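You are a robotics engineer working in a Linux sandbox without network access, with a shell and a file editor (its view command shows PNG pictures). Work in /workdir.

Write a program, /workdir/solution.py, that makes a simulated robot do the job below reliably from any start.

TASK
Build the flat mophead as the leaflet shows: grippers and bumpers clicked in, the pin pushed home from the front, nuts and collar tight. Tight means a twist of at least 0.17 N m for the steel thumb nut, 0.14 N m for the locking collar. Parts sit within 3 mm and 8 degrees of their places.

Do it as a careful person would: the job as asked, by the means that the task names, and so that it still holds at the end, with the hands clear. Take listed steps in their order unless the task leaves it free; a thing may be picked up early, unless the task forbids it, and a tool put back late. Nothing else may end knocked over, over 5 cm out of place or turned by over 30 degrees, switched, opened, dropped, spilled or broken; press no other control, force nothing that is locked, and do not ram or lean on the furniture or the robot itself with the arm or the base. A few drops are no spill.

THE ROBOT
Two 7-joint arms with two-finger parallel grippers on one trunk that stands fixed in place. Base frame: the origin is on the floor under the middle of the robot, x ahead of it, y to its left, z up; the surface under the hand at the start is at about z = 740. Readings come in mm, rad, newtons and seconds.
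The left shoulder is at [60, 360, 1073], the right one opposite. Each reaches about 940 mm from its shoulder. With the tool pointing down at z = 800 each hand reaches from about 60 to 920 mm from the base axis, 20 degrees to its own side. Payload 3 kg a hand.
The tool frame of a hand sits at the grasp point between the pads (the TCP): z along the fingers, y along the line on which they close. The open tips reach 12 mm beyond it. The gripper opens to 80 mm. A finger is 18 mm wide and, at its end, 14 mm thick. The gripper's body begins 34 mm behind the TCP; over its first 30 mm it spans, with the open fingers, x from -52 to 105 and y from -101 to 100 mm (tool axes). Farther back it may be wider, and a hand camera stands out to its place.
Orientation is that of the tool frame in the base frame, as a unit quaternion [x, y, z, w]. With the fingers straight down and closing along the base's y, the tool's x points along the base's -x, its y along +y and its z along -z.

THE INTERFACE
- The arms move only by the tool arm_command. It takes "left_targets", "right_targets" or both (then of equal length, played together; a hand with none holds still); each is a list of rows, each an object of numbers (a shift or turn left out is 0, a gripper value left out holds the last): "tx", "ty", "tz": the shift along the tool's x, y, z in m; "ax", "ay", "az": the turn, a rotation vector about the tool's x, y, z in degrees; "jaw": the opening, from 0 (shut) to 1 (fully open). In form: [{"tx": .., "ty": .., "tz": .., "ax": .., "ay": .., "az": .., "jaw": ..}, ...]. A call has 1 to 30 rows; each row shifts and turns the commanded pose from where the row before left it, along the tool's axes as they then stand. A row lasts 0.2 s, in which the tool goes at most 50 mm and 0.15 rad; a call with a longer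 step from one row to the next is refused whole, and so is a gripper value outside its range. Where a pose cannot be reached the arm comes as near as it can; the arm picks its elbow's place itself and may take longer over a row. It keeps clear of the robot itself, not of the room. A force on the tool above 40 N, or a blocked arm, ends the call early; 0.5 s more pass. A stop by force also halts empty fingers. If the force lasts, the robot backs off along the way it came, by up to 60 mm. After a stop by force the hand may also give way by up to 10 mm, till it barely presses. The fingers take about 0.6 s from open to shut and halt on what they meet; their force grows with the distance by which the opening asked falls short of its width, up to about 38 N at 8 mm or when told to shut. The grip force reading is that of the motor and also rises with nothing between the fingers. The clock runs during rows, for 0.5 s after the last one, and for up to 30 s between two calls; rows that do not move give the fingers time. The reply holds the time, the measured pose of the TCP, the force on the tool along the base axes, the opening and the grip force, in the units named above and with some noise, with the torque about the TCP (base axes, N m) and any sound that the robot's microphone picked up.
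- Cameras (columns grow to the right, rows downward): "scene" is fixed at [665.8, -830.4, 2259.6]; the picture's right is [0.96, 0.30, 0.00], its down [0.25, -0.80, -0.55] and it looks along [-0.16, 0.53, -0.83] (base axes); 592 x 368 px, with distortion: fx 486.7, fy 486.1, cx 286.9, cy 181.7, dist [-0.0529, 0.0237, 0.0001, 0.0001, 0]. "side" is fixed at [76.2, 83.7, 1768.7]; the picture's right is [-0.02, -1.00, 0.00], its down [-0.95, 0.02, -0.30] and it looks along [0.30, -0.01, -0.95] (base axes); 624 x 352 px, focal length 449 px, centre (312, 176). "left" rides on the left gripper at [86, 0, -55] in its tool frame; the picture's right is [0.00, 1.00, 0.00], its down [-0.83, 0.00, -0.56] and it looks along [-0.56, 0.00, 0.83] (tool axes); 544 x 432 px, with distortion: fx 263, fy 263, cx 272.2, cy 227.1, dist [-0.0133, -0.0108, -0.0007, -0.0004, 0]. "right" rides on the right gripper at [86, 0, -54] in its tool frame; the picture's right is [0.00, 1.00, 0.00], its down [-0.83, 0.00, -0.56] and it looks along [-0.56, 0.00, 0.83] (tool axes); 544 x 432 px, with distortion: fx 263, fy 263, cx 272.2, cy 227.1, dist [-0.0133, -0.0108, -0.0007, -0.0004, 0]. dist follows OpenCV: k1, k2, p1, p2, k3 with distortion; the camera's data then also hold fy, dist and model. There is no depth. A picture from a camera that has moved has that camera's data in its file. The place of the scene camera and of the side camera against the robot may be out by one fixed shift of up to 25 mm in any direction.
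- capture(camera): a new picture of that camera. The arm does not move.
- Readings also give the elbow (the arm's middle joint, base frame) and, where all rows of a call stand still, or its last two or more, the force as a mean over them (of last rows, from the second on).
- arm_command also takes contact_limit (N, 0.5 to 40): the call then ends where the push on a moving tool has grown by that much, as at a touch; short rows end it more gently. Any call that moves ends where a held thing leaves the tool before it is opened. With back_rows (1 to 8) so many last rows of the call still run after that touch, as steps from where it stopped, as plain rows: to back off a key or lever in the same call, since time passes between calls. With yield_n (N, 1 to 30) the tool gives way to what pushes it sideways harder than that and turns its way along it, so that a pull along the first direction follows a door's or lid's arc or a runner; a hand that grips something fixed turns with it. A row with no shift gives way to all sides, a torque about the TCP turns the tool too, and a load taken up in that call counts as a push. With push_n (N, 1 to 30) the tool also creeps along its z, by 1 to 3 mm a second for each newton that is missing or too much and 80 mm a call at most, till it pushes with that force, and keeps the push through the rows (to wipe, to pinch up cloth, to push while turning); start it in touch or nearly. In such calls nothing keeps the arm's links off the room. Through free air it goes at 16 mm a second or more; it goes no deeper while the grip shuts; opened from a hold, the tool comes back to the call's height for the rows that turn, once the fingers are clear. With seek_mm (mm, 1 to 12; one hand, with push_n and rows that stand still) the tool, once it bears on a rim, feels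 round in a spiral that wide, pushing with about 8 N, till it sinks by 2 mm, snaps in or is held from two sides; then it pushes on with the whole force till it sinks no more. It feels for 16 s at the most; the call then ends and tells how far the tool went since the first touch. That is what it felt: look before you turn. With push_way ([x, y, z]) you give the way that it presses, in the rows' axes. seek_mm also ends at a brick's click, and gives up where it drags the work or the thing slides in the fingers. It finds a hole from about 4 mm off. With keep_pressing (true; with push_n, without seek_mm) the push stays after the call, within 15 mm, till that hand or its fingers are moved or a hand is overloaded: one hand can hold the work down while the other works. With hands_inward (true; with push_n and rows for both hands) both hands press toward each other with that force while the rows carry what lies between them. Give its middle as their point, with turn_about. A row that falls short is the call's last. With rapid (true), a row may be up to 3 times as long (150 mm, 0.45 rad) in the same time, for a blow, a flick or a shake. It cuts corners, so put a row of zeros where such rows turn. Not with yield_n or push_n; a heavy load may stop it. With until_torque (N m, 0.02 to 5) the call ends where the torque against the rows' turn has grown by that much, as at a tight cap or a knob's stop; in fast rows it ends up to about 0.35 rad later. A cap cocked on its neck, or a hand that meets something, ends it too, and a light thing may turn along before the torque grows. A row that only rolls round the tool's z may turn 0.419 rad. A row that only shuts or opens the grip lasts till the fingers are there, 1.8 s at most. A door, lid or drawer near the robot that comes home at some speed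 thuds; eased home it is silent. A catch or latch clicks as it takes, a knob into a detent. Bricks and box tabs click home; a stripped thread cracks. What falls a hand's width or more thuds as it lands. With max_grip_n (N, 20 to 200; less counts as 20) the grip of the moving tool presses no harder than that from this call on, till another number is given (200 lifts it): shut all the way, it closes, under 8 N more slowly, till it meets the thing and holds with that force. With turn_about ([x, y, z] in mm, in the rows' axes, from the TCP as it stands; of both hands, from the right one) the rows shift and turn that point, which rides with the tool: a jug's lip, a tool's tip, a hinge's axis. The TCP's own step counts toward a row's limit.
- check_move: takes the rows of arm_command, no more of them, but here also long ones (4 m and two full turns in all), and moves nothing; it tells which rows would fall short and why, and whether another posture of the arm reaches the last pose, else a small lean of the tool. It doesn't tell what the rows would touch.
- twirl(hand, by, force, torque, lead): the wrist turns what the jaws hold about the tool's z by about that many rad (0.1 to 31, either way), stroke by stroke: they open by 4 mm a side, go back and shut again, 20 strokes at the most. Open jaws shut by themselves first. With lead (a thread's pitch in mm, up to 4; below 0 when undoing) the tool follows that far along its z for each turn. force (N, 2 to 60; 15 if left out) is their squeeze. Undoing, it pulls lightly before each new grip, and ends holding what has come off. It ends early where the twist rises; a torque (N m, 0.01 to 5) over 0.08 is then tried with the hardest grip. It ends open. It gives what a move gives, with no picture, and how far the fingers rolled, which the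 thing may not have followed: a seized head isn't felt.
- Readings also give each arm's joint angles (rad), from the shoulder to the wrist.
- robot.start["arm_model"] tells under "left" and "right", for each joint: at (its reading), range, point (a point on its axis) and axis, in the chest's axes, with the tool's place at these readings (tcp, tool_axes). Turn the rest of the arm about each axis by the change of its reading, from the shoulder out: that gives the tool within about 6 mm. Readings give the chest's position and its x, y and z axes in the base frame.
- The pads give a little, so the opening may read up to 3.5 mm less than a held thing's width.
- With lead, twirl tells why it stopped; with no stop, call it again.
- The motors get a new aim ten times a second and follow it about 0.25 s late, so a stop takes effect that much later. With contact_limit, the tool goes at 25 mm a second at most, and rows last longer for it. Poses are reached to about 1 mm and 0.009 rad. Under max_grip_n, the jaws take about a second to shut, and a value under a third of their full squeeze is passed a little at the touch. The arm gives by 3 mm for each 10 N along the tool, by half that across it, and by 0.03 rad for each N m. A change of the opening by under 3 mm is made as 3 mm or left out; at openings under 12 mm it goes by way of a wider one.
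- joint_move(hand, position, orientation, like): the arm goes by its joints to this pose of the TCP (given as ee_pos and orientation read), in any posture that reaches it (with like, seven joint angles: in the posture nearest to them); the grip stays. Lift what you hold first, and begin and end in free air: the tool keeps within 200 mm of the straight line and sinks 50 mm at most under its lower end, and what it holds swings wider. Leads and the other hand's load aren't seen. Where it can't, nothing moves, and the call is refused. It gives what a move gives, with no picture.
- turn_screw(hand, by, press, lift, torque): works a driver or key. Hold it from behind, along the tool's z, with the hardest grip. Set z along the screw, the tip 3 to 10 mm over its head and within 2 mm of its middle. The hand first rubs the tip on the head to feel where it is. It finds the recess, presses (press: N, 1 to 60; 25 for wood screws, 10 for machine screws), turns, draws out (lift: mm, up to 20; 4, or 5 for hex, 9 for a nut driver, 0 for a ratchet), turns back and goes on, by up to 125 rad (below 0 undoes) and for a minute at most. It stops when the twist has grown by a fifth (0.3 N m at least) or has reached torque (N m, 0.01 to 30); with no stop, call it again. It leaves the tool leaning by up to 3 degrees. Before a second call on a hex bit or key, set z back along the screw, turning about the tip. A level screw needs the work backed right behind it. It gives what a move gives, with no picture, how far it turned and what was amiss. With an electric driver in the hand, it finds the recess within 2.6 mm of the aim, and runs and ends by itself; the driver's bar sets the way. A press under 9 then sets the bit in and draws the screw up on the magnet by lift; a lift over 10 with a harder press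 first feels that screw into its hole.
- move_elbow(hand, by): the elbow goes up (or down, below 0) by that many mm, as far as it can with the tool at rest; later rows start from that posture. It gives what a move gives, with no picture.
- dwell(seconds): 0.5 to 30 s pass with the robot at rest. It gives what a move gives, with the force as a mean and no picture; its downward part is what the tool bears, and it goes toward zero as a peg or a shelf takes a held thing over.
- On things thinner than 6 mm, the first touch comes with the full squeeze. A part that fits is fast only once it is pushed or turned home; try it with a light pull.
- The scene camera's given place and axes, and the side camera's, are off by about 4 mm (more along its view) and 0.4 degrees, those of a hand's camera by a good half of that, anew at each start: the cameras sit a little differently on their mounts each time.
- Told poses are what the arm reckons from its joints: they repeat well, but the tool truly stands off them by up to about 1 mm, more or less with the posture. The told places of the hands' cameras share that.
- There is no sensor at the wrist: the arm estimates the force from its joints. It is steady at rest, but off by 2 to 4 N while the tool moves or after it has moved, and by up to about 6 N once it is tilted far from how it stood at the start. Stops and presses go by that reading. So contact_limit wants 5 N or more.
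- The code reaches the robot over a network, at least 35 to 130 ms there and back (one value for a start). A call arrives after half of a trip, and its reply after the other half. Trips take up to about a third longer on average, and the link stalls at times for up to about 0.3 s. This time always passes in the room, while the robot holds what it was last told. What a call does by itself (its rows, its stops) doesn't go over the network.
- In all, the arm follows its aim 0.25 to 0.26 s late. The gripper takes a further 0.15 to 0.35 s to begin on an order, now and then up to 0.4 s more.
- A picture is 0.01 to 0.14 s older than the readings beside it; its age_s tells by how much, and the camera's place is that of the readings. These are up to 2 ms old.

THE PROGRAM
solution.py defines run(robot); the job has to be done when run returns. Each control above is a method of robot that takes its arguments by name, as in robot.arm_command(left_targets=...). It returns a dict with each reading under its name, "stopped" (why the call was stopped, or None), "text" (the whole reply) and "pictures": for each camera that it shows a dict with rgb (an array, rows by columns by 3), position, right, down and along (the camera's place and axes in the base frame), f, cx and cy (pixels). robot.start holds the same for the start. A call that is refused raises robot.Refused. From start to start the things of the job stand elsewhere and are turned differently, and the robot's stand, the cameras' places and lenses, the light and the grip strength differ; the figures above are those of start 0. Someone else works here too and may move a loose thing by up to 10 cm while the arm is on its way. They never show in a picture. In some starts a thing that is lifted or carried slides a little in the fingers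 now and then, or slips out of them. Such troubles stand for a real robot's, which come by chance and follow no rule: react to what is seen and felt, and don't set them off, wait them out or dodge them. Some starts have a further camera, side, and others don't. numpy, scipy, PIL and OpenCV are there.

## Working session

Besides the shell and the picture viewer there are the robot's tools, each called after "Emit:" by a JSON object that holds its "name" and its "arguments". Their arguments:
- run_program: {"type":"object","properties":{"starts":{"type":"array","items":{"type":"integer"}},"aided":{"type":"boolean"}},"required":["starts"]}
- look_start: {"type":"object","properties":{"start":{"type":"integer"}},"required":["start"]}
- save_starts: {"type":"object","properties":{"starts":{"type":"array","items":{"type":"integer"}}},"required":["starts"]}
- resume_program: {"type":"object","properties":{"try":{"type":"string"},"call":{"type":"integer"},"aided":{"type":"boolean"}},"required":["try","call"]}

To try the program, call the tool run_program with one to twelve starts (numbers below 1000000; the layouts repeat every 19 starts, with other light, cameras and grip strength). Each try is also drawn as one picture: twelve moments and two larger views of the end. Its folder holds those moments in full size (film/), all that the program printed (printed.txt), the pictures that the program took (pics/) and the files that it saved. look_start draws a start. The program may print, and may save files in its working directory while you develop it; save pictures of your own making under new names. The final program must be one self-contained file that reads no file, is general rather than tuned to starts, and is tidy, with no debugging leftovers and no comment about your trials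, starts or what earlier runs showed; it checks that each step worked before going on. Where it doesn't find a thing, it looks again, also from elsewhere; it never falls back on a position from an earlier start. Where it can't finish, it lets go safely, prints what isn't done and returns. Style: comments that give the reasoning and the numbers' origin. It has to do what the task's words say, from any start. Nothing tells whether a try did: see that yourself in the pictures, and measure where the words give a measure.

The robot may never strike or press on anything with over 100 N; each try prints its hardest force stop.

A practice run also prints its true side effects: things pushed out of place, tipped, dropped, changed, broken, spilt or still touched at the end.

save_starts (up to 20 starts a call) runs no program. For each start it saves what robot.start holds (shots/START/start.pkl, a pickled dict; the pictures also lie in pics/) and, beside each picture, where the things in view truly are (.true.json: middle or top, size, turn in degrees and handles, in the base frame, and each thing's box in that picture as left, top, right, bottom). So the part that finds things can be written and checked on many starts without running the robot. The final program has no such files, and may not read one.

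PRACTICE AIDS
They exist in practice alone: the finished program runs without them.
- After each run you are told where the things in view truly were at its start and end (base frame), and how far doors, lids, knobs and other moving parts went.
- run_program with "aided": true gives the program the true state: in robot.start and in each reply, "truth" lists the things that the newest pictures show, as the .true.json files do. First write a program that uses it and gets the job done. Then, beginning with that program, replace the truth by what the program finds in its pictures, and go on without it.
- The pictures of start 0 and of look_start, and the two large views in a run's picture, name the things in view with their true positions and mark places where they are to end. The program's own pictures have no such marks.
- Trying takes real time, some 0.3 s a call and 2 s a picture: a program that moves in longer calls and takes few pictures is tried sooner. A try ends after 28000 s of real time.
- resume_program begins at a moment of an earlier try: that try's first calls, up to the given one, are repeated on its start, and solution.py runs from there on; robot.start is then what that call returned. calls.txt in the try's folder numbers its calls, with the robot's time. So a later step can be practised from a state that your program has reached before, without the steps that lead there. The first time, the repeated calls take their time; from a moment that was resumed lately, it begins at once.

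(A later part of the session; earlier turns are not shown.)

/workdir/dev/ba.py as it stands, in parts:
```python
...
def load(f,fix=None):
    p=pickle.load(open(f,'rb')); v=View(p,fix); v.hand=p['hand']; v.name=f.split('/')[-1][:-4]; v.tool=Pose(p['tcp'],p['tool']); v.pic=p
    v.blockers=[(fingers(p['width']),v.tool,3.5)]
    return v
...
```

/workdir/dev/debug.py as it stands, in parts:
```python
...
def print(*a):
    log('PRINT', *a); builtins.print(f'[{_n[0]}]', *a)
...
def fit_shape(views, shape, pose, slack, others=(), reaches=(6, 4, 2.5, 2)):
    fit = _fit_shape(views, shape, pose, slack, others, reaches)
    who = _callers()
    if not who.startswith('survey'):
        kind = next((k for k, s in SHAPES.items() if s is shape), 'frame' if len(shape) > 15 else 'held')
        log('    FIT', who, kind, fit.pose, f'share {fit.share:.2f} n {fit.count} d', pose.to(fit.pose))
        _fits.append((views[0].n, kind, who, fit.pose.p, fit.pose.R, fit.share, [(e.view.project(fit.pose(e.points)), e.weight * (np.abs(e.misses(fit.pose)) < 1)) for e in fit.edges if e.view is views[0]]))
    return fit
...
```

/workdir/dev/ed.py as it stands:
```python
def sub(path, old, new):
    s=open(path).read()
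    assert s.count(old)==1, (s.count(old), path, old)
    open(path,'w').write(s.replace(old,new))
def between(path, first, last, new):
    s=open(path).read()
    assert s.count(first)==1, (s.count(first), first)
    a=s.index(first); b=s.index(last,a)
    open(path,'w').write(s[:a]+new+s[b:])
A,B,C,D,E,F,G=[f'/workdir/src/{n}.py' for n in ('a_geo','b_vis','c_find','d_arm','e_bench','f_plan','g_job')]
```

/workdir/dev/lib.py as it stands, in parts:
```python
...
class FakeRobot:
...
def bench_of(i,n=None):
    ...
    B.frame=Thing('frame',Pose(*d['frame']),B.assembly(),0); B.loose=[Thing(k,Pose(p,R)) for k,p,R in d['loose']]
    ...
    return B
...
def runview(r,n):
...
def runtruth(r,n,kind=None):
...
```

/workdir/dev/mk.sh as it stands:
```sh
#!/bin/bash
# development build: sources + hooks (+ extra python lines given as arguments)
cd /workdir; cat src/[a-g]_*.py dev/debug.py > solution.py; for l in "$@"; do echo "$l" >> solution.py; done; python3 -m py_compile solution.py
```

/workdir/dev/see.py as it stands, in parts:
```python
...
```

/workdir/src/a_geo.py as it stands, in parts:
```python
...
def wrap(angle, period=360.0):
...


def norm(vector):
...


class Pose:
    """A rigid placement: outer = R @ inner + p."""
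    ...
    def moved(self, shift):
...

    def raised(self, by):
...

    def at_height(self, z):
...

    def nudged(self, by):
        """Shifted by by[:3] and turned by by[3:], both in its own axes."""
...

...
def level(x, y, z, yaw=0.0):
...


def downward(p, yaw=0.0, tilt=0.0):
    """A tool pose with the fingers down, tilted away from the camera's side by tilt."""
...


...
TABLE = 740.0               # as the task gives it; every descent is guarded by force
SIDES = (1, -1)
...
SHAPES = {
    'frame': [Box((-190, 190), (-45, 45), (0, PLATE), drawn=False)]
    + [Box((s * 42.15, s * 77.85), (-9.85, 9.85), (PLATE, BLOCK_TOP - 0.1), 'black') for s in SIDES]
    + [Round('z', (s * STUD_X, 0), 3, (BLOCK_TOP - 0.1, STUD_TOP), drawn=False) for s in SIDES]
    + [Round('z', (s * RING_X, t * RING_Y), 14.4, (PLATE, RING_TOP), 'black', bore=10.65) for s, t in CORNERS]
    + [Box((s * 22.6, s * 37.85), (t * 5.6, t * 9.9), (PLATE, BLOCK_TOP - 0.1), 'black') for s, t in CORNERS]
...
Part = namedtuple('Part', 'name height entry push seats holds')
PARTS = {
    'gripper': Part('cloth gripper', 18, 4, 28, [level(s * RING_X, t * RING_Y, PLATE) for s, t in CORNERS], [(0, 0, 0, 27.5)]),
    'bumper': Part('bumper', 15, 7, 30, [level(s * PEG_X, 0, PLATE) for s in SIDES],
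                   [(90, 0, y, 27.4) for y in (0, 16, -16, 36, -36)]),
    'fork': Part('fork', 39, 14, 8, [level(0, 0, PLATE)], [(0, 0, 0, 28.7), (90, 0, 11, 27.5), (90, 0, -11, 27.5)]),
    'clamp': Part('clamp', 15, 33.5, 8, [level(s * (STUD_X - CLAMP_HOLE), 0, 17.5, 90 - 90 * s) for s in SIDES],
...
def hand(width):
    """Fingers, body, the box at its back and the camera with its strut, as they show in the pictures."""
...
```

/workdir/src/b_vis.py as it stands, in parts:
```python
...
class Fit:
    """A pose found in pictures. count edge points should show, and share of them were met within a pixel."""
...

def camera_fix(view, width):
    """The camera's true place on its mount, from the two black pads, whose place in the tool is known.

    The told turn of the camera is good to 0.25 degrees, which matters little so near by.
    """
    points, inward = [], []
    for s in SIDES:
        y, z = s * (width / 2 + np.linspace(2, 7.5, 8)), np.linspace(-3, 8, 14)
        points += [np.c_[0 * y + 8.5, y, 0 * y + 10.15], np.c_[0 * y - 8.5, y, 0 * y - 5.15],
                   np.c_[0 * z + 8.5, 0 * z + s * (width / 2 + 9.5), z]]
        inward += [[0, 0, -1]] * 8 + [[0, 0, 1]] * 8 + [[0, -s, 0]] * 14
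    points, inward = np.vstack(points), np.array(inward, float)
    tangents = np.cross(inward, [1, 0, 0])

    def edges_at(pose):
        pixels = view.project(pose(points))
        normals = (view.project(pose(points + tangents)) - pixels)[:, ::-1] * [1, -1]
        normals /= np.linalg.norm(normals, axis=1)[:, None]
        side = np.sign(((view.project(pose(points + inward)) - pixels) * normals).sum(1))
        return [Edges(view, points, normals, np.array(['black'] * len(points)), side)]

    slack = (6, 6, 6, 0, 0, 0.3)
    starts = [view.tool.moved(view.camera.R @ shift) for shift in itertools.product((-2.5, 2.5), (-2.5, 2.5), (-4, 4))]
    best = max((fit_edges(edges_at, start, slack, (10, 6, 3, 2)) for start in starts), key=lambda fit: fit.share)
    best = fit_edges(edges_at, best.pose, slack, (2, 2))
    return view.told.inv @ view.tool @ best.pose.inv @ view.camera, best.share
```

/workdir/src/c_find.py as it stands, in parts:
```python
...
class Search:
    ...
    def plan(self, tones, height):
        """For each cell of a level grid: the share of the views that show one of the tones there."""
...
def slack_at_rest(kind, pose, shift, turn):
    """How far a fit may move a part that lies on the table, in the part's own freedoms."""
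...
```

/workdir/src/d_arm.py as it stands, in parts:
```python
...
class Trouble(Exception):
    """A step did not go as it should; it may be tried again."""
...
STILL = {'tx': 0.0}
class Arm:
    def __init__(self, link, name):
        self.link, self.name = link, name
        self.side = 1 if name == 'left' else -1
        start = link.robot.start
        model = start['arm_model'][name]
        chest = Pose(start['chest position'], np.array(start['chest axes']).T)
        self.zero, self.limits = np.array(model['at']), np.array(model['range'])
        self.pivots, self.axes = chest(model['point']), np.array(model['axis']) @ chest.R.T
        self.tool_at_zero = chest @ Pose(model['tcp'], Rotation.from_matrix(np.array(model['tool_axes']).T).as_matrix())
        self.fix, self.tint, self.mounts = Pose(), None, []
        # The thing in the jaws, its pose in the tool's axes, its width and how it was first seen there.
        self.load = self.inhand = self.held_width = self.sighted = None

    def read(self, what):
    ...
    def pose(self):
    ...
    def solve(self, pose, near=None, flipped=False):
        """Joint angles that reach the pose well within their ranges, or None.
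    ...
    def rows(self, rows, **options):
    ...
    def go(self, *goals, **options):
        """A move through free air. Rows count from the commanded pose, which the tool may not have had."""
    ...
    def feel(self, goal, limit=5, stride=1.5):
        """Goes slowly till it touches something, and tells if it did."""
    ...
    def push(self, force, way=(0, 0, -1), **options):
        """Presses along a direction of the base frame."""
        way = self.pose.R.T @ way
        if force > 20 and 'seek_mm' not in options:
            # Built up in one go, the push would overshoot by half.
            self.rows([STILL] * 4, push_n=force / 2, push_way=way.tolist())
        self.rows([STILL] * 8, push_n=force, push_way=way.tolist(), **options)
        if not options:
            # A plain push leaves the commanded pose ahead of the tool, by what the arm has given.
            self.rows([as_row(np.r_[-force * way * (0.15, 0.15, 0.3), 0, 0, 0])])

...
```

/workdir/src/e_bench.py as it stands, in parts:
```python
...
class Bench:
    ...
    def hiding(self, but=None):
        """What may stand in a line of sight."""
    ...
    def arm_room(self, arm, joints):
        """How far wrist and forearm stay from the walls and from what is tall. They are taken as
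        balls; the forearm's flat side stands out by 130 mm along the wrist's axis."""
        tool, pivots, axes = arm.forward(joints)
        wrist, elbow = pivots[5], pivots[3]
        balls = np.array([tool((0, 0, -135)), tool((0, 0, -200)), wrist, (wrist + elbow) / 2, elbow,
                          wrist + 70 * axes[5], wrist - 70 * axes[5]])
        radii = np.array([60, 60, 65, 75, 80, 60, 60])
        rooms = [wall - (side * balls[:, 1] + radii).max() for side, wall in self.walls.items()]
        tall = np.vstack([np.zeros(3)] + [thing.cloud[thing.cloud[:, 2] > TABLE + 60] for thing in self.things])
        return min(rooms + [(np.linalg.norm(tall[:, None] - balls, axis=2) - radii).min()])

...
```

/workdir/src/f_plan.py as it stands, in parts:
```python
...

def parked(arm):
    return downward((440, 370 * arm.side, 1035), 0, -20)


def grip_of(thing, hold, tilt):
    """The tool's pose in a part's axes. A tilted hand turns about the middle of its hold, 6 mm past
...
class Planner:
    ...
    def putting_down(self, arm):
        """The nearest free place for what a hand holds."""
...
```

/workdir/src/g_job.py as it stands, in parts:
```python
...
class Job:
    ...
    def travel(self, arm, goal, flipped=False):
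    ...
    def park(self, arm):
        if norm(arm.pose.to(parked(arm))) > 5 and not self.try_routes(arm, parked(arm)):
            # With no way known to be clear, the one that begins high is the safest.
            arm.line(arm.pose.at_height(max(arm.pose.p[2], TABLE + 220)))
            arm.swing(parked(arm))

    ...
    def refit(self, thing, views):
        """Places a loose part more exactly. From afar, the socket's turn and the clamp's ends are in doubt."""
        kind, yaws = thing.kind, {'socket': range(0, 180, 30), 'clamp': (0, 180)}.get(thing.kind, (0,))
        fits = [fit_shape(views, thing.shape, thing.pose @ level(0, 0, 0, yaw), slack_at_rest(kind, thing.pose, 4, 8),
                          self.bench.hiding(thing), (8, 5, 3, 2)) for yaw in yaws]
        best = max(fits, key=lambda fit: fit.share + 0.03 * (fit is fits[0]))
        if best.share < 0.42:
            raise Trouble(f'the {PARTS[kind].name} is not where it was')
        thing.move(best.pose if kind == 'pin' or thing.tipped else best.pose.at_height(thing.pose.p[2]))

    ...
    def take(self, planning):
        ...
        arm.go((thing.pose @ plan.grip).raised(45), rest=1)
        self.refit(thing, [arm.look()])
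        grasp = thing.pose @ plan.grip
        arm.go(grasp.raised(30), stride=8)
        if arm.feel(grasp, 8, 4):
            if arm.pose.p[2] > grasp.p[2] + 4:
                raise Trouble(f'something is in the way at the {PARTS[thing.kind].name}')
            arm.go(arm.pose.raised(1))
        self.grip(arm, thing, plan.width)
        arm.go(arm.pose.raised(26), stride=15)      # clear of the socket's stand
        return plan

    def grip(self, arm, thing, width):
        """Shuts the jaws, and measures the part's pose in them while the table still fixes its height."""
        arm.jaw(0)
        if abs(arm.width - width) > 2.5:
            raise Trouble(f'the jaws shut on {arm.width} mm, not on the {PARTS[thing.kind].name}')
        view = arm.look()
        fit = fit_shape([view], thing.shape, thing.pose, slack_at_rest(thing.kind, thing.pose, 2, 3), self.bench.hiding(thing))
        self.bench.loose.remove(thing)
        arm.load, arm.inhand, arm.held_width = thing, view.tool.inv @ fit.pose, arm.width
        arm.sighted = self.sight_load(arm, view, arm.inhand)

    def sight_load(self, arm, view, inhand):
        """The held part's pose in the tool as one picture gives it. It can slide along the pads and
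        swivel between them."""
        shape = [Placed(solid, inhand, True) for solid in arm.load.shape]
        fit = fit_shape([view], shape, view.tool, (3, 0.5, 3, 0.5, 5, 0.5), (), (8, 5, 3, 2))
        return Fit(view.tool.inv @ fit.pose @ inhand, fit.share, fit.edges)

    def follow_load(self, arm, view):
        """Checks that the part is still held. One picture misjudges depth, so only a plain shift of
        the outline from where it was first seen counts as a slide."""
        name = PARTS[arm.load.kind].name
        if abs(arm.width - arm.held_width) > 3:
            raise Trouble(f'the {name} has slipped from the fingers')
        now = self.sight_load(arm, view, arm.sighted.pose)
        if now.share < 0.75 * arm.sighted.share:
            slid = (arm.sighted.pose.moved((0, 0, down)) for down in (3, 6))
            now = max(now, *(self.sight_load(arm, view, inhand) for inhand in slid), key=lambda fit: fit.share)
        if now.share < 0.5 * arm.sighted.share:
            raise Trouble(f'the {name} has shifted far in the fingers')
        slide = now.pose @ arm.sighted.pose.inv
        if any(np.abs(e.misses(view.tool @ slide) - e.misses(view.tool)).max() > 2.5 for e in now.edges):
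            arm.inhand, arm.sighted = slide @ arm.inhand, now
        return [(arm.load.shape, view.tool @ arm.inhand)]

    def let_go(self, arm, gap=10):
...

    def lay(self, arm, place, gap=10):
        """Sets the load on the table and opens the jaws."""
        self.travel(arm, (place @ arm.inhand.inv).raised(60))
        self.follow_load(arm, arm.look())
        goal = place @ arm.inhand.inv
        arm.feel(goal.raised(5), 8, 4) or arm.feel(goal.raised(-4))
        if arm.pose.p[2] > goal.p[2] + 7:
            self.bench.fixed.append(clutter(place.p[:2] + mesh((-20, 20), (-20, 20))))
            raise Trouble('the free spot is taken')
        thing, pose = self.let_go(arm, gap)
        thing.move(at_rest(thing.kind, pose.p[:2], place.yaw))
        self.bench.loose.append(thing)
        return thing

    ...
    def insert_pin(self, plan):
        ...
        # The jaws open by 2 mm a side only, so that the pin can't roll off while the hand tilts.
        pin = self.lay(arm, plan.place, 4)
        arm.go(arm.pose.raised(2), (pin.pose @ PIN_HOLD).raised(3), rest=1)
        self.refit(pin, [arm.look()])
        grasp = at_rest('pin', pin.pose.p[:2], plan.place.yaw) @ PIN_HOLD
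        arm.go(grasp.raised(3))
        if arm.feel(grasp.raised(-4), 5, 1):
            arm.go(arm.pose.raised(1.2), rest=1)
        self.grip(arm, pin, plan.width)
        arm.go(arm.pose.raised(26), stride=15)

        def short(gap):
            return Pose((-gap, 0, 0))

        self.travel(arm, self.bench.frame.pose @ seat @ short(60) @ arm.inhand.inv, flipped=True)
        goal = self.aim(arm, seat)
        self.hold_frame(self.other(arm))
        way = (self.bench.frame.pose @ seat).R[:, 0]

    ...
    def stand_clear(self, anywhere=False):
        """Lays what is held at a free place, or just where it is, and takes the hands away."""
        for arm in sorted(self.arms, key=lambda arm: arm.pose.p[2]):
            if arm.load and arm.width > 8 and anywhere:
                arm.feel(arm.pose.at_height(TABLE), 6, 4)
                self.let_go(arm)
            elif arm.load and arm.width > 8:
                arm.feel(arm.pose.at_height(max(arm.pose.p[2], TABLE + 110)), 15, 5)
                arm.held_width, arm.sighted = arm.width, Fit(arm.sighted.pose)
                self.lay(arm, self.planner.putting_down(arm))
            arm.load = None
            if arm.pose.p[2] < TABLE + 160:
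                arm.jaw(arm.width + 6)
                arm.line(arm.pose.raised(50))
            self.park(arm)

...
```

View /workdir/start0/pics/000_scene.png

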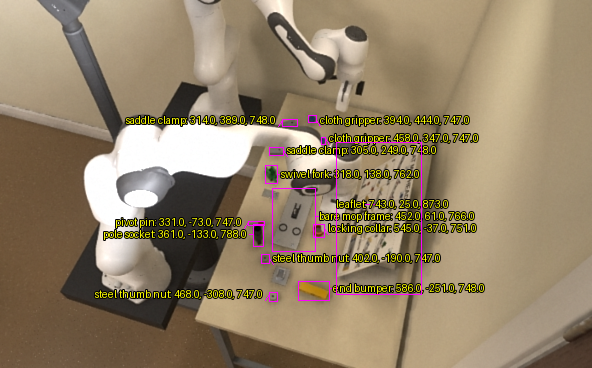

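```bash
cd /workdir && python3 dev/lg.py 35/55 413 419 '' 200 | cut -c1-130; for x in "57 135 139" "58 57 62" "60 87 92" "60 137 141" "63 145 149"; do set -- $x; echo "-- $1"; python3 dev/lg.py 35/$1 $2 $3 'lower|mount' 200 | grep -v FIT | cut -c1-120; done; python3 dev/lg.py 35/64 418 438 '' 200 | cut -c1-150; python3 dev/lg.py 35/66 400 437 'PLAN|FIT|PRINT|SURVEY' 300 | cut -c1-260
```

```text
413 try_routes R 1 (495.1 -5.7 805.7 173.1 5.9) F[-1.1 -1. 0.8] w13.9
414 try_routes R J (516.4 -182.0 814.5 44.2 9.1) F[-0.3 -1.7 1.3] w13.9
415 FIT sight_load held (516.9 -180.8 814.1 43.8 9.4) 0.94 n 88 d [-0.58 -0.12 0.51 0.06 -0.19 0.47]
416 lay R 14 {cl: 8} (517.4 -182.0 759.8 43.8 9.2) F[-1.1 -1. 1.2] w13.9
417 lay R 7 {cl: 5} (515.9 -181.7 754.0 43.8 8.9) F[-0.8 -1.2 2.6] w13.9 STOP7 the force on the tool passed its limit at 40 N (the
418 let_go R 1 (515.9 -181.7 754.0 43.8 8.9) F[-0.7 -1.6 2.1] w18.0
419 insert_pin R 9 (523.3 -173.0 759.7 44.7 40.1) F[-0.3 -1.5 1.5] w18.0
-- 57
135 lower L 10 {cl: 5} (456.7 235.3 765.6 -0.6 0.3) F[ 0 -0.1 0.3] w27.4 STOP9 touch
136 lower L 4 {push_n: 15.0} (456.6 235.6 764.7 -0.6 0.1) F[-3.9 3.9 13.3] w27.4 heard: snap
137 lower L 8 {push_n: 30} (456.7 235.5 764.6 -0.6 0.0) F[-8.2 5.5 29.4] w27.4
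138 lower L 1 (456.5 235.5 764.6 -0.6 0.1) F[ 0.1 -2.3 0.4] w27.4 STOP1 the force on the tool passed its limit at 40 N (
139 let_go L 1 (456.4 235.6 764.6 -0.6 0.0) F[-0.3 -1. 0 ] w37.3
-- 58
57 lower L 8 {cl: 5} (519.9 103.2 771.1 -35.2 0.4) F[0.9 0.9 0.9] w27.9 STOP5 touch
58 lower L 8 {push_n: 8} (519.9 103.3 771.0 -35.2 0.5) F[-1.8 2.6 7.8] w27.9
59 lower L 1 (519.8 103.3 770.9 -35.2 0.4) F[-0.6 2.4 4.1] w27.9
60 lower L 8 {push_n: 28 seek_mm: 4} (519.6 103.6 767.4 -35.0 0.9) F[0.4 0.2 2.2] w27.9 went: [0.0 0.6 -3.2] | STOP8 the
61 let_go L 1 (519.6 103.7 767.3 -35.0 0.9) F[1.1 0.8 1.2] w37.8 heard: snap
62 mount L 3 (519.9 103.2 817.4 -35.0 0.9) F[-0.8 1.1 1. ] w37.8
-- 60
87 lower L 7 {cl: 5} (503.1 128.5 768.1 -49.2 0.4) F[1. 0 2.1] w27.8 STOP6 touch
88 lower L 4 {push_n: 14.0} (503.4 128.5 767.9 -49.2 0.4) F[-2.5 2.3 14.2] w27.8
89 lower L 8 {push_n: 28} (503.4 128.6 767.1 -49.1 0.3) F[-6.9 3.6 26.6] w27.8 heard: snap
90 lower L 1 (503.2 128.8 767.1 -49.0 0.3) F[ 1.2 -1.4 1.4] w27.8 STOP1 the force on the tool passed its limit at 40 N (
91 let_go L 1 (503.2 128.9 767.0 -49.0 0.3) F[ 1.2 -0.6 1.4] w37.8
92 mount L 3 (503.3 129.0 817.3 -49.0 0.3) F[-0.3 -1.7 0 ] w37.8
-- 60
137 lower L 8 {cl: 5} (533.7 -122.6 768.9 -48.8 0.3) F[-0.3 -0.9 0.9] w27.7 STOP7 touch
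138 lower L 4 {push_n: 14.0} (534.0 -122.7 768.6 -48.8 0.5) F[-4.7 4.3 14.2] w27.7
139 lower L 8 {push_n: 28} (534.0 -123.0 767.1 -48.7 0.7) F[-8.3 9. 29.2] w27.8 heard: snap
140 lower L 1 (533.5 -122.9 767.3 -48.8 0.7) F[ 0.1 -1.2 0.7] w27.8 STOP1 the force on the tool passed its limit at 40 N
141 let_go L 1 (533.5 -122.9 767.1 -48.8 0.7) F[-0.1 -1. -0.1] w37.9
-- 63
145 lower R 3 (692.9 -50.0 775.8 8.6 0.1) F[-2. -0.7 -0.7] w27.5
146 lower R 10 {cl: 5} (693.0 -50.3 766.3 8.6 0.1) F[ 0.1 -0.5 0 ] w27.5 STOP9 touch
147 lower R 4 {push_n: 15.0} (693.5 -50.2 766.0 8.6 0.1) F[-7.2 -4.1 15.1] w27.5
148 lower R 8 {push_n: 30} (694.1 -50.3 762.8 8.6 0.4) F[-1.9 -0.6 2.5] w27.5 heard: snap | STOP4 the force on the tool 
149 lower R 1 (694.6 -50.4 769.8 8.6 0.9) F[-0.6 0.2 -5.1] w27.5
418 try_routes R 1 (644.0 31.5 909.6 90.9 0.5) F[ 0.9 -1.4 -0.9] w41.8
419 try_routes R J (518.1 -96.8 870.1 152.9 0.2) F[ 1.2 -0.1 -1.4] w41.8
420 try_routes R 1 (518.1 -96.8 869.9 153.4 0.2) F[ 1.1 -0.1 -0.9] w41.8
421 take R 1 (518.5 -96.2 868.9 153.4 0.2) F[ 0.8 -0.7 -1.5] w25.7
422 FIT refit pin (525.8 -101.1 746.4 -25.0 6.6) 0.71 n 76 d [ 0.79 -0.79 -0.47 0 -0.47 1.82]
423 take R 3 (517.7 -98.0 799.2 154.8 0.2) F[-0.2 -0.4 -2.9] w25.7
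424 FIT refit pin (525.9 -100.7 746.5 -25.4 6.3) 0.60 n 107 d [-0.09 0.33 0.02 0 -0.28 -0.38]
425 take R 2 (518.8 -97.3 784.6 154.8 1.2) F[ 0.2 -0.5 -2.3] w25.7
426 take R 8 {cl: 8} (519.1 -98.2 753.5 154.8 0.6) F[ 0.6 -2.3 -1. ] w25.7
427 grip R 1 (518.9 -97.7 753.5 154.3 0.6) F[ 1.1 -2.7 -1.7] w13.6
428 FIT grip pin (525.4 -101.3 746.5 -21.8 6.6) 0.30 n 95 d [-0.15 -0.64 0 0 0.31 3.61]
428 FIT sight_load held (516.6 -97.4 752.7 154.3 0.6) 0.28 n 89 d [-1.97 -0.03 0.91 0 0.03 0 ]
429 take R 2 (519.2 -97.2 780.4 154.3 0.6) F[ 0.9 -2. -2.3] w13.6
430 try_routes R J (517.7 -204.5 814.3 41.4 1.4) F[ 0.3 -1.5 -3.1] w13.7
431 try_routes R 1 (518.7 -205.1 814.4 40.9 1.2) F[ 0.1 -1.3 -3.2] w13.7
432 FIT sight_load held (520.9 -202.5 812.1 40.1 4.2) 0.46 n 94 d [-3.1 1.08 2.32 -0.28 -4.92 0.75]
432 PRINT slide pin [-3.1 1.08 2.32] [-0.28 -4.92 0.75]
433 lay R 14 {cl: 8} (516.3 -207.1 760.4 42.0 6.0) F[ 0 -3.1 -1.4] w13.7
434 lay R 6 {cl: 5} (517.5 -207.5 753.5 42.0 6.0) F[-0.6 -2.1 -0.5] w13.7 STOP6 touch
435 let_go R 1 (517.5 -207.5 753.5 42.1 6.5) F[-1. -2. -0.8] w17.8
436 insert_pin R 7 (524.1 -198.3 759.1 44.7 39.6) F[-0.6 -2.1 -1.2] w17.8
437 FIT refit pin (512.3 -210.8 747.2 -136.2 6.7) 0.31 n 126 d [ 1.14 -0.08 0.31 0 0.71 -1.18]
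437 PRINT Trouble: the pin is not where it was.
438 stand_clear R 1 (523.8 -198.4 759.8 44.7 39.6) F[-0.6 -1.8 -1.4] w23.8
405 FIT refit pin (422.2 31.6 748.3 73.0 4.9) 0.51 n 75 d [ 1.9 -0.74 -0.6 0 -2.46 -0.77]
407 FIT refit pin (422.1 31.5 748.2 73.4 5.0) 0.39 n 102 d [-0.15 0.05 -0.06 0 -0.19 0.4 ]
407 PRINT Trouble: the pin is not where it was.
431 SURVEY frame (548.2 8.0 740.0 -89.9 0.0) leaf (747.5 5.0 740.0 -90.0 0.0) ((355.0) (-495.0) (510.0)) {1: (535.0)} [(collar (668.9 -100.1 740.0 0.0 0.0)) (pin (420.7 29.7 748.4 72.5 5.8))] clutter [array([ 569. -276.]) array([407. 61.]) array([ 825. -484.])
431 PLAN pin (pin (3.3) left grasp (418.3 22.1 755.9 -107.5 0.0) w 13.5 seat (0.0 -14.4 44.0 90.0 0.0) tool (445.7 270.5 754.5 45.0 1.3))
434 FIT refit pin (422.2 31.3 747.6 72.9 5.5) 0.54 n 74 d [ 2.05 -0.92 -0.61 0 -0.29 0.35]
436 FIT refit pin (422.0 30.9 746.5 73.0 1.4) 0.41 n 100 d [-0.29 0.05 -1.16 0 -4.94 0.16]
436 PRINT Trouble: the pin is not where it was.
```

```bash
cd /workdir && python3 dev/see.py 35/64 "424:pin,428:pin,437:pin" auto 330 3 && cp pics/m1.png pics/m2.png && python3 dev/see.py 35/66 "405:pin,407:pin,436:pin" auto 330 3 && python3 -c "
import cv2,numpy as np
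cv2.imwrite('/workdir/pics/m1.png',np.vstack([cv2.imread('/workdir/pics/m2.png'),cv2.imread('/workdir/pics/m1.png')]))"; python3 dev/lg.py 35/66 437 480 'PLAN|FIT|PRINT' 300 | cut -c1-150 | head -8; python3 - <<'E'
exec(open('/workdir/dev/lib.py').read())
print(runtruth('35/66',407,'pin'),runtruth('35/66',407,'pin rest'))
E
```

```text
457 PLAN pin (pin (13.6) left grasp (418.3 20.9 756.8 -111.6 12.0) w 13.5 seat (0.0 -14.4 44.0 90.0 0.0) tool (420.6 209.5 756.2 -45.0 2.7))
460 FIT refit pin (422.5 31.6 748.3 70.8 3.4) 0.66 n 72 d [ 2.24 0.04 -0.8 0 -0.03 2.41]
462 FIT refit pin (422.8 30.8 747.6 70.6 4.1) 0.64 n 94 d [-0.72 -0.54 -0.62 0 -0.77 -0.15]
466 FIT grip pin (422.7 30.6 746.8 70.3 1.0) 0.57 n 85 d [-0.26 0.1 -0.79 0 3.22 -0.34]
466 FIT sight_load held (418.9 21.2 753.8 -109.5 9.5) 0.79 n 85 d [-1.76 -0.2 1.5 0.01 -3.37 0.08]
471 FIT sight_load held (420.4 210.4 818.2 -45.1 7.3) 0.79 n 89 d [ 0.69 0.27 -0.62 -0.08 1.58 0.12]
476 FIT refit pin (413.2 215.9 746.7 134.9 6.5) 0.74 n 129 d [ 2.16 0.52 -0.08 0 0.47 -0.15]
[{'name': 'pivot pin', 'centre': [426.0, 37.0, 748.0], 'size': [15.0, 51.0, 15.0], 'yaw': -23.0, 'tilt': 11, 'foot_top_z': [739.0, 757.0]}] [{'name': 'pin rest', 'centre': [406.0, 60.0, 747.0], 'size': [32.0, 58.0, 14.0], 'yaw': -83.0, 'tilt': 0, 'foot_top_z': [740.0, 754.0]}]
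```

View /workdir/pics/m1.png

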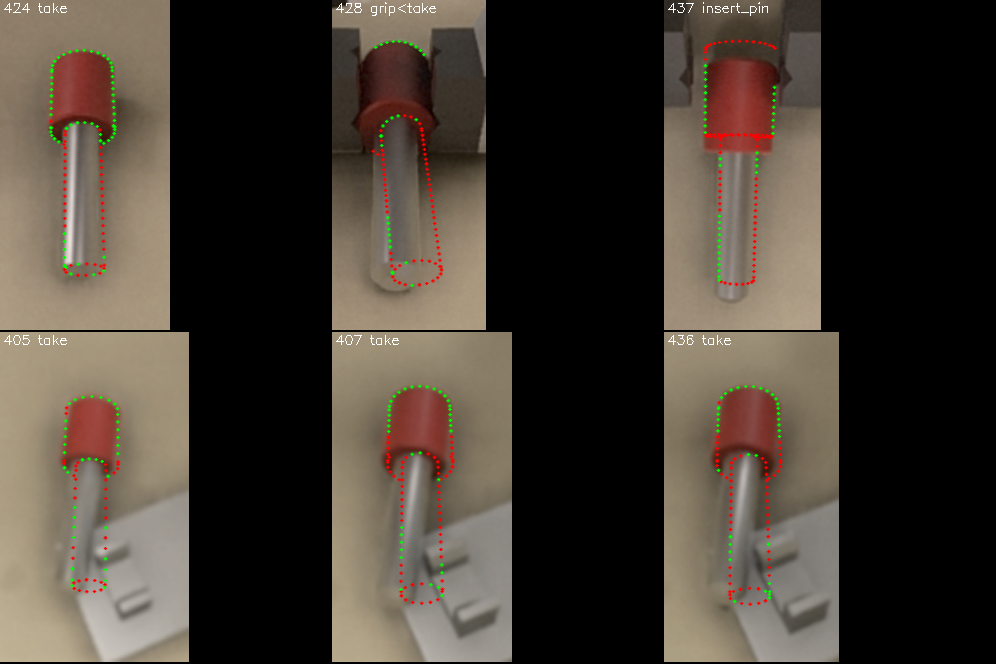

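```bash
cd /workdir && python3 - <<'E'
exec(open('dev/ed.py').read())
sub(B,'''def camera_fix(view, width):''','''def fit_widely(views, shape, pose, slack, others=()):
    """Highlights on bare metal can trap a fit, so a poor one is tried again from starts round it."""
    best = fit_shape(views, shape, pose, slack, others, (8, 5, 3, 2))
    steps = [sign * step for step in np.diag(slack) if step.max() >= 2 for sign in SIDES]
    for step in steps * 2:
        if best.share < 0.75:
            fit = fit_shape(views, shape, best.pose.nudged(step), slack, others, (5, 3, 2, 2))
            best = fit if fit.share > best.share + 0.05 else best
    return best


def camera_fix(view, width):''')
E
cat > dev/w8.py <<'E'
exec(open('/workdir/dev/lib.py').read())
import time
for d in sorted(glob.glob('/workdir/runs/03[235]_*')):
    r=d.split('/')[-1]; r=f"{int(r[:3])}/{r.split('start')[1]}"
    for n,kind,who,p,R,share,_ in pickle.load(open(d+'/fits.pkl','rb')):
        if kind in ('pin','nut','clamp') and who.split('<')[0] in ('refit','grip') and share<0.62 and share>0.1:
            v=runview(r,n); P=Pose(p,R); T=runtruth(r,n,kind)
            if not T: continue
            t0=time.time(); f=fit_widely([v],SHAPES[kind],P,slack_at_rest(kind,P,4,8) if who.startswith('refit') else slack_at_rest(kind,P,2,3))
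            def err(P):
                c=P((7.3,0,0)) if kind=='pin' else P((0,0,7)); t=min(T,key=lambda t:norm(c-t['centre']))
                return f"{norm((c-t['centre'])[:2]):.1f} {wrap(P.yaw-t['yaw']-90*(kind=='pin'),180)*(kind!='nut'):.0f}"
            if kind=='pin' or f.share>share+0.1: print(r,n,kind,who.split('<')[0],f'{share:.2f}>{f.share:.2f}',err(P),'>',err(f.pose),f'{time.time()-t0:.1f}s')
E
python3 dev/w8.py
```

```text
32/39 416 pin refit 0.42>0.83 3.5 -10 > 1.5 0 0.0s
32/39 459 pin refit 0.52>0.64 1.0 -3 > 0.8 -1 0.1s
33/44 392 pin grip 0.39>0.84 3.1 -4 > 1.6 1 0.0s
33/44 402 pin refit 0.50>0.75 0.7 -4 > 0.2 2 0.1s
33/46 409 pin refit 0.60>0.73 0.5 -0 > 0.1 2 0.1s
33/48 25 pin refit 0.54>0.83 1.4 -6 > 1.3 -3 0.0s
33/50 425 pin refit 0.59>0.77 0.4 -3 > 0.4 -1 0.1s
33/51 398 pin refit 0.56>0.75 1.1 -6 > 1.3 -0 0.1s
35/55 411 pin grip 0.39>0.83 3.1 0 > 2.7 -1 0.0s
35/56 409 pin refit 0.61>0.89 1.9 4 > 2.3 -2 0.1s
35/56 411 pin refit 0.50>0.74 1.8 4 > 1.9 -1 0.1s
35/57 391 pin refit 0.58>0.79 1.5 -6 > 0.7 -1 0.1s
35/57 451 pin refit 0.62>0.76 1.5 -4 > 0.8 -1 0.1s
35/61 381 pin refit 0.60>0.83 1.8 4 > 0.4 -1 0.1s
35/62 411 pin refit 0.53>0.80 3.0 -4 > 0.6 -4 0.0s
35/63 396 pin refit 0.57>0.79 2.0 -2 > 0.4 0 0.0s
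35/64 424 pin refit 0.60>0.76 1.0 2 > 1.6 -0 0.1s
35/64 428 pin grip 0.30>0.79 1.3 4 > 1.2 0 0.0s
35/64 437 pin refit 0.31>0.79 3.0 3 > 0.4 3 0.0s
35/66 405 pin refit 0.51>0.85 2.3 6 > 0.8 0 0.0s
35/66 407 pin refit 0.39>0.83 2.3 6 > 0.9 0 0.1s
35/66 434 pin refit 0.54>0.78 2.1 6 > 0.4 -0 0.0s
35/66 436 pin refit 0.41>0.78 2.1 6 > 0.2 0 0.1s
35/66 466 pin grip 0.57>0.75 0.5 0 > 1.3 0 0.0s
```

```bash
cd /workdir && python3 - <<'E'
exec(open('dev/ed.py').read())
sub(G,'''        fits = [fit_shape(views, thing.shape, thing.pose @ level(0, 0, 0, yaw), slack_at_rest(kind, thing.pose, 4, 8),
                          self.bench.hiding(thing), (8, 5, 3, 2)) for yaw in yaws]
''','''        fits = [fit_widely(views, thing.shape, thing.pose @ level(0, 0, 0, yaw), slack_at_rest(kind, thing.pose, 4, 8),
                           self.bench.hiding(thing)) for yaw in yaws]
''')
sub(G,"fit = fit_shape([view], thing.shape, thing.pose, slack_at_rest(thing.kind, thing.pose, 2, 3), self.bench.hiding(thing))","fit = fit_widely([view], thing.shape, thing.pose, slack_at_rest(thing.kind, thing.pose, 2, 3), self.bench.hiding(thing))")
sub(G,"fit = fit_shape([view], shape, view.tool, (3, 0.5, 3, 0.5, 5, 0.5), (), (8, 5, 3, 2))","fit = fit_widely([view], shape, view.tool, (3, 0.5, 3, 0.5, 5, 0.5))")
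sub(G,'''        if now.share < 0.75 * arm.sighted.share:
            slid = (arm.sighted.pose.moved((0, 0, down)) for down in (3, 6))
            now = max(now, *(self.sight_load(arm, view, inhand) for inhand in slid), key=lambda fit: fit.share)
''','')
sub(G,'''        self.grip(arm, thing, plan.width)
        arm.go(arm.pose.raised(26), stride=15)      # clear of the socket's stand
        return plan
''','''        self.grip(arm, thing, plan.width)
        return plan
''')
sub(G,'''        self.grip(arm, pin, plan.width)
        arm.go(arm.pose.raised(26), stride=15)
''','''        self.grip(arm, pin, plan.width)
''')
sub(G,'''"""Shuts the jaws, and measures the part's pose in them while the table still fixes its height."""''','''"""Shuts the jaws, measures the part's pose in them while the table still fixes its height, and lifts it."""''')
sub(G,'''        arm.sighted = self.sight_load(arm, view, arm.inhand)

''','''        arm.sighted = self.sight_load(arm, view, arm.inhand)
        arm.go(arm.pose.raised(26), stride=15)      # clear of the socket's stand
        if abs(arm.width - arm.held_width) > 3:
            self.set_down(arm)
            raise Trouble(f'the {PARTS[thing.kind].name} slides down in the fingers')

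''')
sub(G,'''    def lay(self, arm, place, gap=10):''','''    def set_down(self, arm):
        """Puts the load down by feel, however it sits in the jaws."""
        arm.feel(arm.pose.at_height(TABLE), 6, 2.5)
        self.let_go(arm)

    def lay(self, arm, place, gap=10):''')
sub(G,'''            if arm.load and arm.width > 8 and anywhere:
                arm.feel(arm.pose.at_height(TABLE), 6, 4)
                self.let_go(arm)
            elif arm.load and arm.width > 8:
                arm.feel(arm.pose.at_height(max(arm.pose.p[2], TABLE + 110)), 15, 5)
                arm.held_width, arm.sighted = arm.width, Fit(arm.sighted.pose)
                self.lay(arm, self.planner.putting_down(arm))
''','''            if arm.load and arm.width > 8:
                if not anywhere:
                    arm.feel(arm.pose.at_height(max(arm.pose.p[2], TABLE + 110)), 15, 5)
                    self.travel(arm, (self.planner.putting_down(arm) @ arm.inhand.inv).raised(60))
                self.set_down(arm)
''')
# the parked hand as an obstacle
sub(F,'''def parked(arm):
    return downward((440, 370 * arm.side, 1035), 0, -20)


''','')
sub(D,'''        self.fix, self.tint, self.mounts''','''        self.parked = downward((440, 370 * self.side, 1035), 0, -20)
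        self.fix, self.tint, self.mounts''')
s=open(G).read().replace('parked(arm)','arm.parked'); open(G,'w').write(s)
sub(E,'''"""How far wrist and forearm stay from the walls and from what is tall. They are taken as
        balls; the forearm's flat side stands out by 130 mm along the wrist's axis."""''','''"""How far wrist and forearm stay from the walls, from what is tall and from the other hand, parked.
        They are taken as balls; the forearm's flat side stands out by 130 mm along the wrist's axis."""''')
sub(E,'''        tall = np.vstack([np.zeros(3)] + [thing''','''        other = arm.parked(HAND_CORNERS) * (1, -1, 1) + (0, 20 * arm.side, 0)
        tall = np.vstack([other] + [thing''')
open(A,'a').write('''

HAND_CORNERS = np.vstack([box.corners for box in hand(80)])
''')
sub(D,'''        if force > 20 and 'seek_mm' not in options:
            # Built up in one go, the push would overshoot by half.
            self.rows([STILL] * 4, push_n=force / 2, push_way=way.tolist())
''','''        if force > 20 and 'seek_mm' not in options:
            # Built up in one go, the push would overshoot by half.
            self.rows([STILL] * 4, push_n=force / 2, push_way=way.tolist())
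''')
sub(A,"'gripper': Part('cloth gripper', 18, 4, 28,","'gripper': Part('cloth gripper', 18, 4, 26,")
sub(A,"'bumper': Part('bumper', 15, 7, 30,","'bumper': Part('bumper', 15, 7, 26,")
E
grep -h -E "lower<mount .*push_n" runs/035_*/log.txt | grep -E "snap" | grep -o -E "push_n': [0-9.]+(, 'seek_mm': 4)?" | sort | uniq -c; grep -h -c "press<mount" runs/03[235]_*/log.txt | tr '\n' ' '; python3 - <<'E'
exec(open('/workdir/dev/lib.py').read())
job=Job(FakeRobot(0)); L,R=job.arms; B=bench_of('35/57',373)
for z in (756,770,782,794,810,870): print(z,B.arm_room(L,L.solve(downward((350.1,-194.7,z),-45,-40))))
E
```

```text
      1 push_n': 14.0
      6 push_n': 15.0
     19 push_n': 28
     18 push_n': 28, 'seek_mm': 4
     18 push_n': 30
      2 push_n': 8
0 0 0 0 0 0 0 0 0 0 0 7 0 0 0 0 0 0 0 0 0 0 0 0 8 0 8 0 756 24.844453214398797
770 16.52662790997796
782 10.742885462458915
794 6.521558666988128
810 -6.960215678780898
870 -49.30764688806691
```

```bash
cd /workdir && sed -i 's/(0, 20 \* arm.side, 0)/(0, 35 * arm.side, 0)/' src/e_bench.py && cat dev/w2.py && ls /tmp/bench*.pkl | wc -l && time python3 dev/w2.py "list(range(19))" 2>&1 | cut -c1-200
```

```text
exec(open('/workdir/dev/lib.py').read())
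import time
def tilt_of(P): return round(np.degrees(np.arcsin(-P.R[2,0])))
def tell(p):
    off=norm(p.grip((0,0,6))[:2])
    return f'{p.thing.kind[:2]}{p.arm.name[0].upper()}{p.cost:.0f}'+(f'/t{tilt_of(p.start@p.grip)}' if tilt_of(p.start@p.grip) else '')+(f'/o{off:.0f}' if off>9 else '')+('/w' if p.width>50 else '')
for i in eval(sys.argv[1]):
    B=bench_of(i); link=Link(FakeRobot(i)); arms=[Arm(link,n) for n in('left','right')]; P=Planner(B,arms); t0=time.time(); out=[]
    r=P.freeing_pin()
    if r: out.append('FREE:'+tell(r)+f'->{r.place.p[0]:.0f},{r.place.p[1]:.0f}'); r.thing.move(r.place)
    for kind,part in PARTS.items():
        for _ in part.seats:
            moved=[]
            for _ in range(4):
                p=P.next_move(kind,moved)
                if not p or p.seat is not None: break
                out.append('RELAY:'+tell(p)+f'->{p.place.p[0]:.0f},{p.place.p[1]:.0f}'); p.thing.move(p.place); moved.append(p.thing)
            if not p: out.append(f'{kind}:NONE'); B.loose.remove([t for t in B.loose if t.kind==kind][0]); B.set_built(B.built+[(kind,B.open_seats(kind)[0])]); continue
            out.append(tell(p))
            B.loose.remove(p.thing); B.set_built(B.built+[(kind,p.seat)])
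    print(i,round(time.time()-t0),' '.join(out),flush=True)
19
0 18 grL7 grL14 grL18 grL38/t-22 buL8 buR8 foR4 clL32/t-12/o14 clL34/t-22 nuR5 nuR20/t12 soL3 piR14 coL1
1 10 grL5 grL5 grL8 grL13 buR8 buL23 foL11/o11 clR3 clL22/t-12/o14 nuR6 nuR13 soL2 piR2 coR1
2 11 grL5 grL5 grL8 grL10 buL8 buR8 foL0 clL2 clR4 nuR5 nuR13 soR1 piL4 coL2
3 13 grL5 grL5 grL13 grL17 buR8 buL44/t-12/o16 foL1 clL3 clR7 nuR5 nuR15 soR3 piR4 coL2
4 12 grL5 grL5 grL8 grL8 buL8 buR37/t12/o16 foL0 clL3 clR10/o14 nuR5 nuR9 soR1 piR2 coR1
5 12 grL5 grL5 grL7 grL7 buR16/o16 buL26 foL1 clL1 clR2 nuR5 nuR8 soR1 piL13/t-12 coL1
6 11 grL5 grL5 grL5 grL6 buR8 buL8 foL0 clL2 clL18/t12 nuR6 nuR23/t12 soR3 piL21 coL15/t12
7 14 grL5 grL5 grL7 grL7 buL25 RELAY:buR28/o36->812,-235 buR8 foL0 clL2 clR25/o14 nuR5 nuR7 soR2 piR2 coR1
8 10 grL5 grL5 grL7 grL7 buR8 buL10 foL11/o11 clL1 clL2 nuR5 nuR7 soR1 piL18 coL1
9 11 grL5 grL6 grL10 grL13 buL8 buR8 foL11/o11 clL3 RELAY:clL6/w->415,162 clL3 nuR5 nuR8 soR1 piL1 coL3
10 11 FREE:piR1->462,-408 grL5 grL5 grL7 grL7 buR8 buL8 foL11/o11 clR1 clL9/o14 nuR5 nuR7 soL0 piR1 coL2
11 18 grL6 grL8 grR9 grL19 buR8 buL10 foL0 clL3 clR8 nuR5 nuR13 soL1 piR22 coL3
12 14 grL5 grL6 grL16 grL16 buL8 buR16/o16 foL1 clL3 clR5 nuR6 nuL9 soL2 piL3 coL3
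13 9 FREE:piR25/t-12->712,-182 grL5 grL5 grL8 grL8 buL8 buR18/o16 foL0 clR1 clL1 nuR5 nuR11 soR0 piR1 coR1
14 11 grL5 grL5 grL7 grL7 buR16/o16 buL18/o16 foL1 clR1 RELAY:clL5/w->762,292 clL3 RELAY:soL21/t-48->788,192 nuR5 nuR7 soL1 piL2 coR15/t12
15 9 grL5 grL5 grL6 grL6 buL8 buR11 foL1 clL2 clR5 nuR5 nuR10 soR4 piL1 coR2
16 8 grL5 grL5 grL6 grL6 buL8 buR12 foL11/o11 clL1 clR3 nuR6 nuR8 soR2 piL1 coR8
17 11 grL5 grL5 grL8 grL8 buR8 buL11 foL11/o11 clL3 RELAY:clL22/t12/w->760,90 clL2 nuR5 nuR7 soR0 piR1 coR1
18 10 grL5 grL5 grL8 grL9 buL8 buR8 foL0 clL9/o14 clR32/t-22/o14 nuR5 nuR7 soR1 piR16/t12 coR12
real	3m43.838s
user	3m43.379s
sys	0m0.069s
```

```bash
cd /workdir && dev/mk.sh "TRIES=6"
```

```text
(no output)
```

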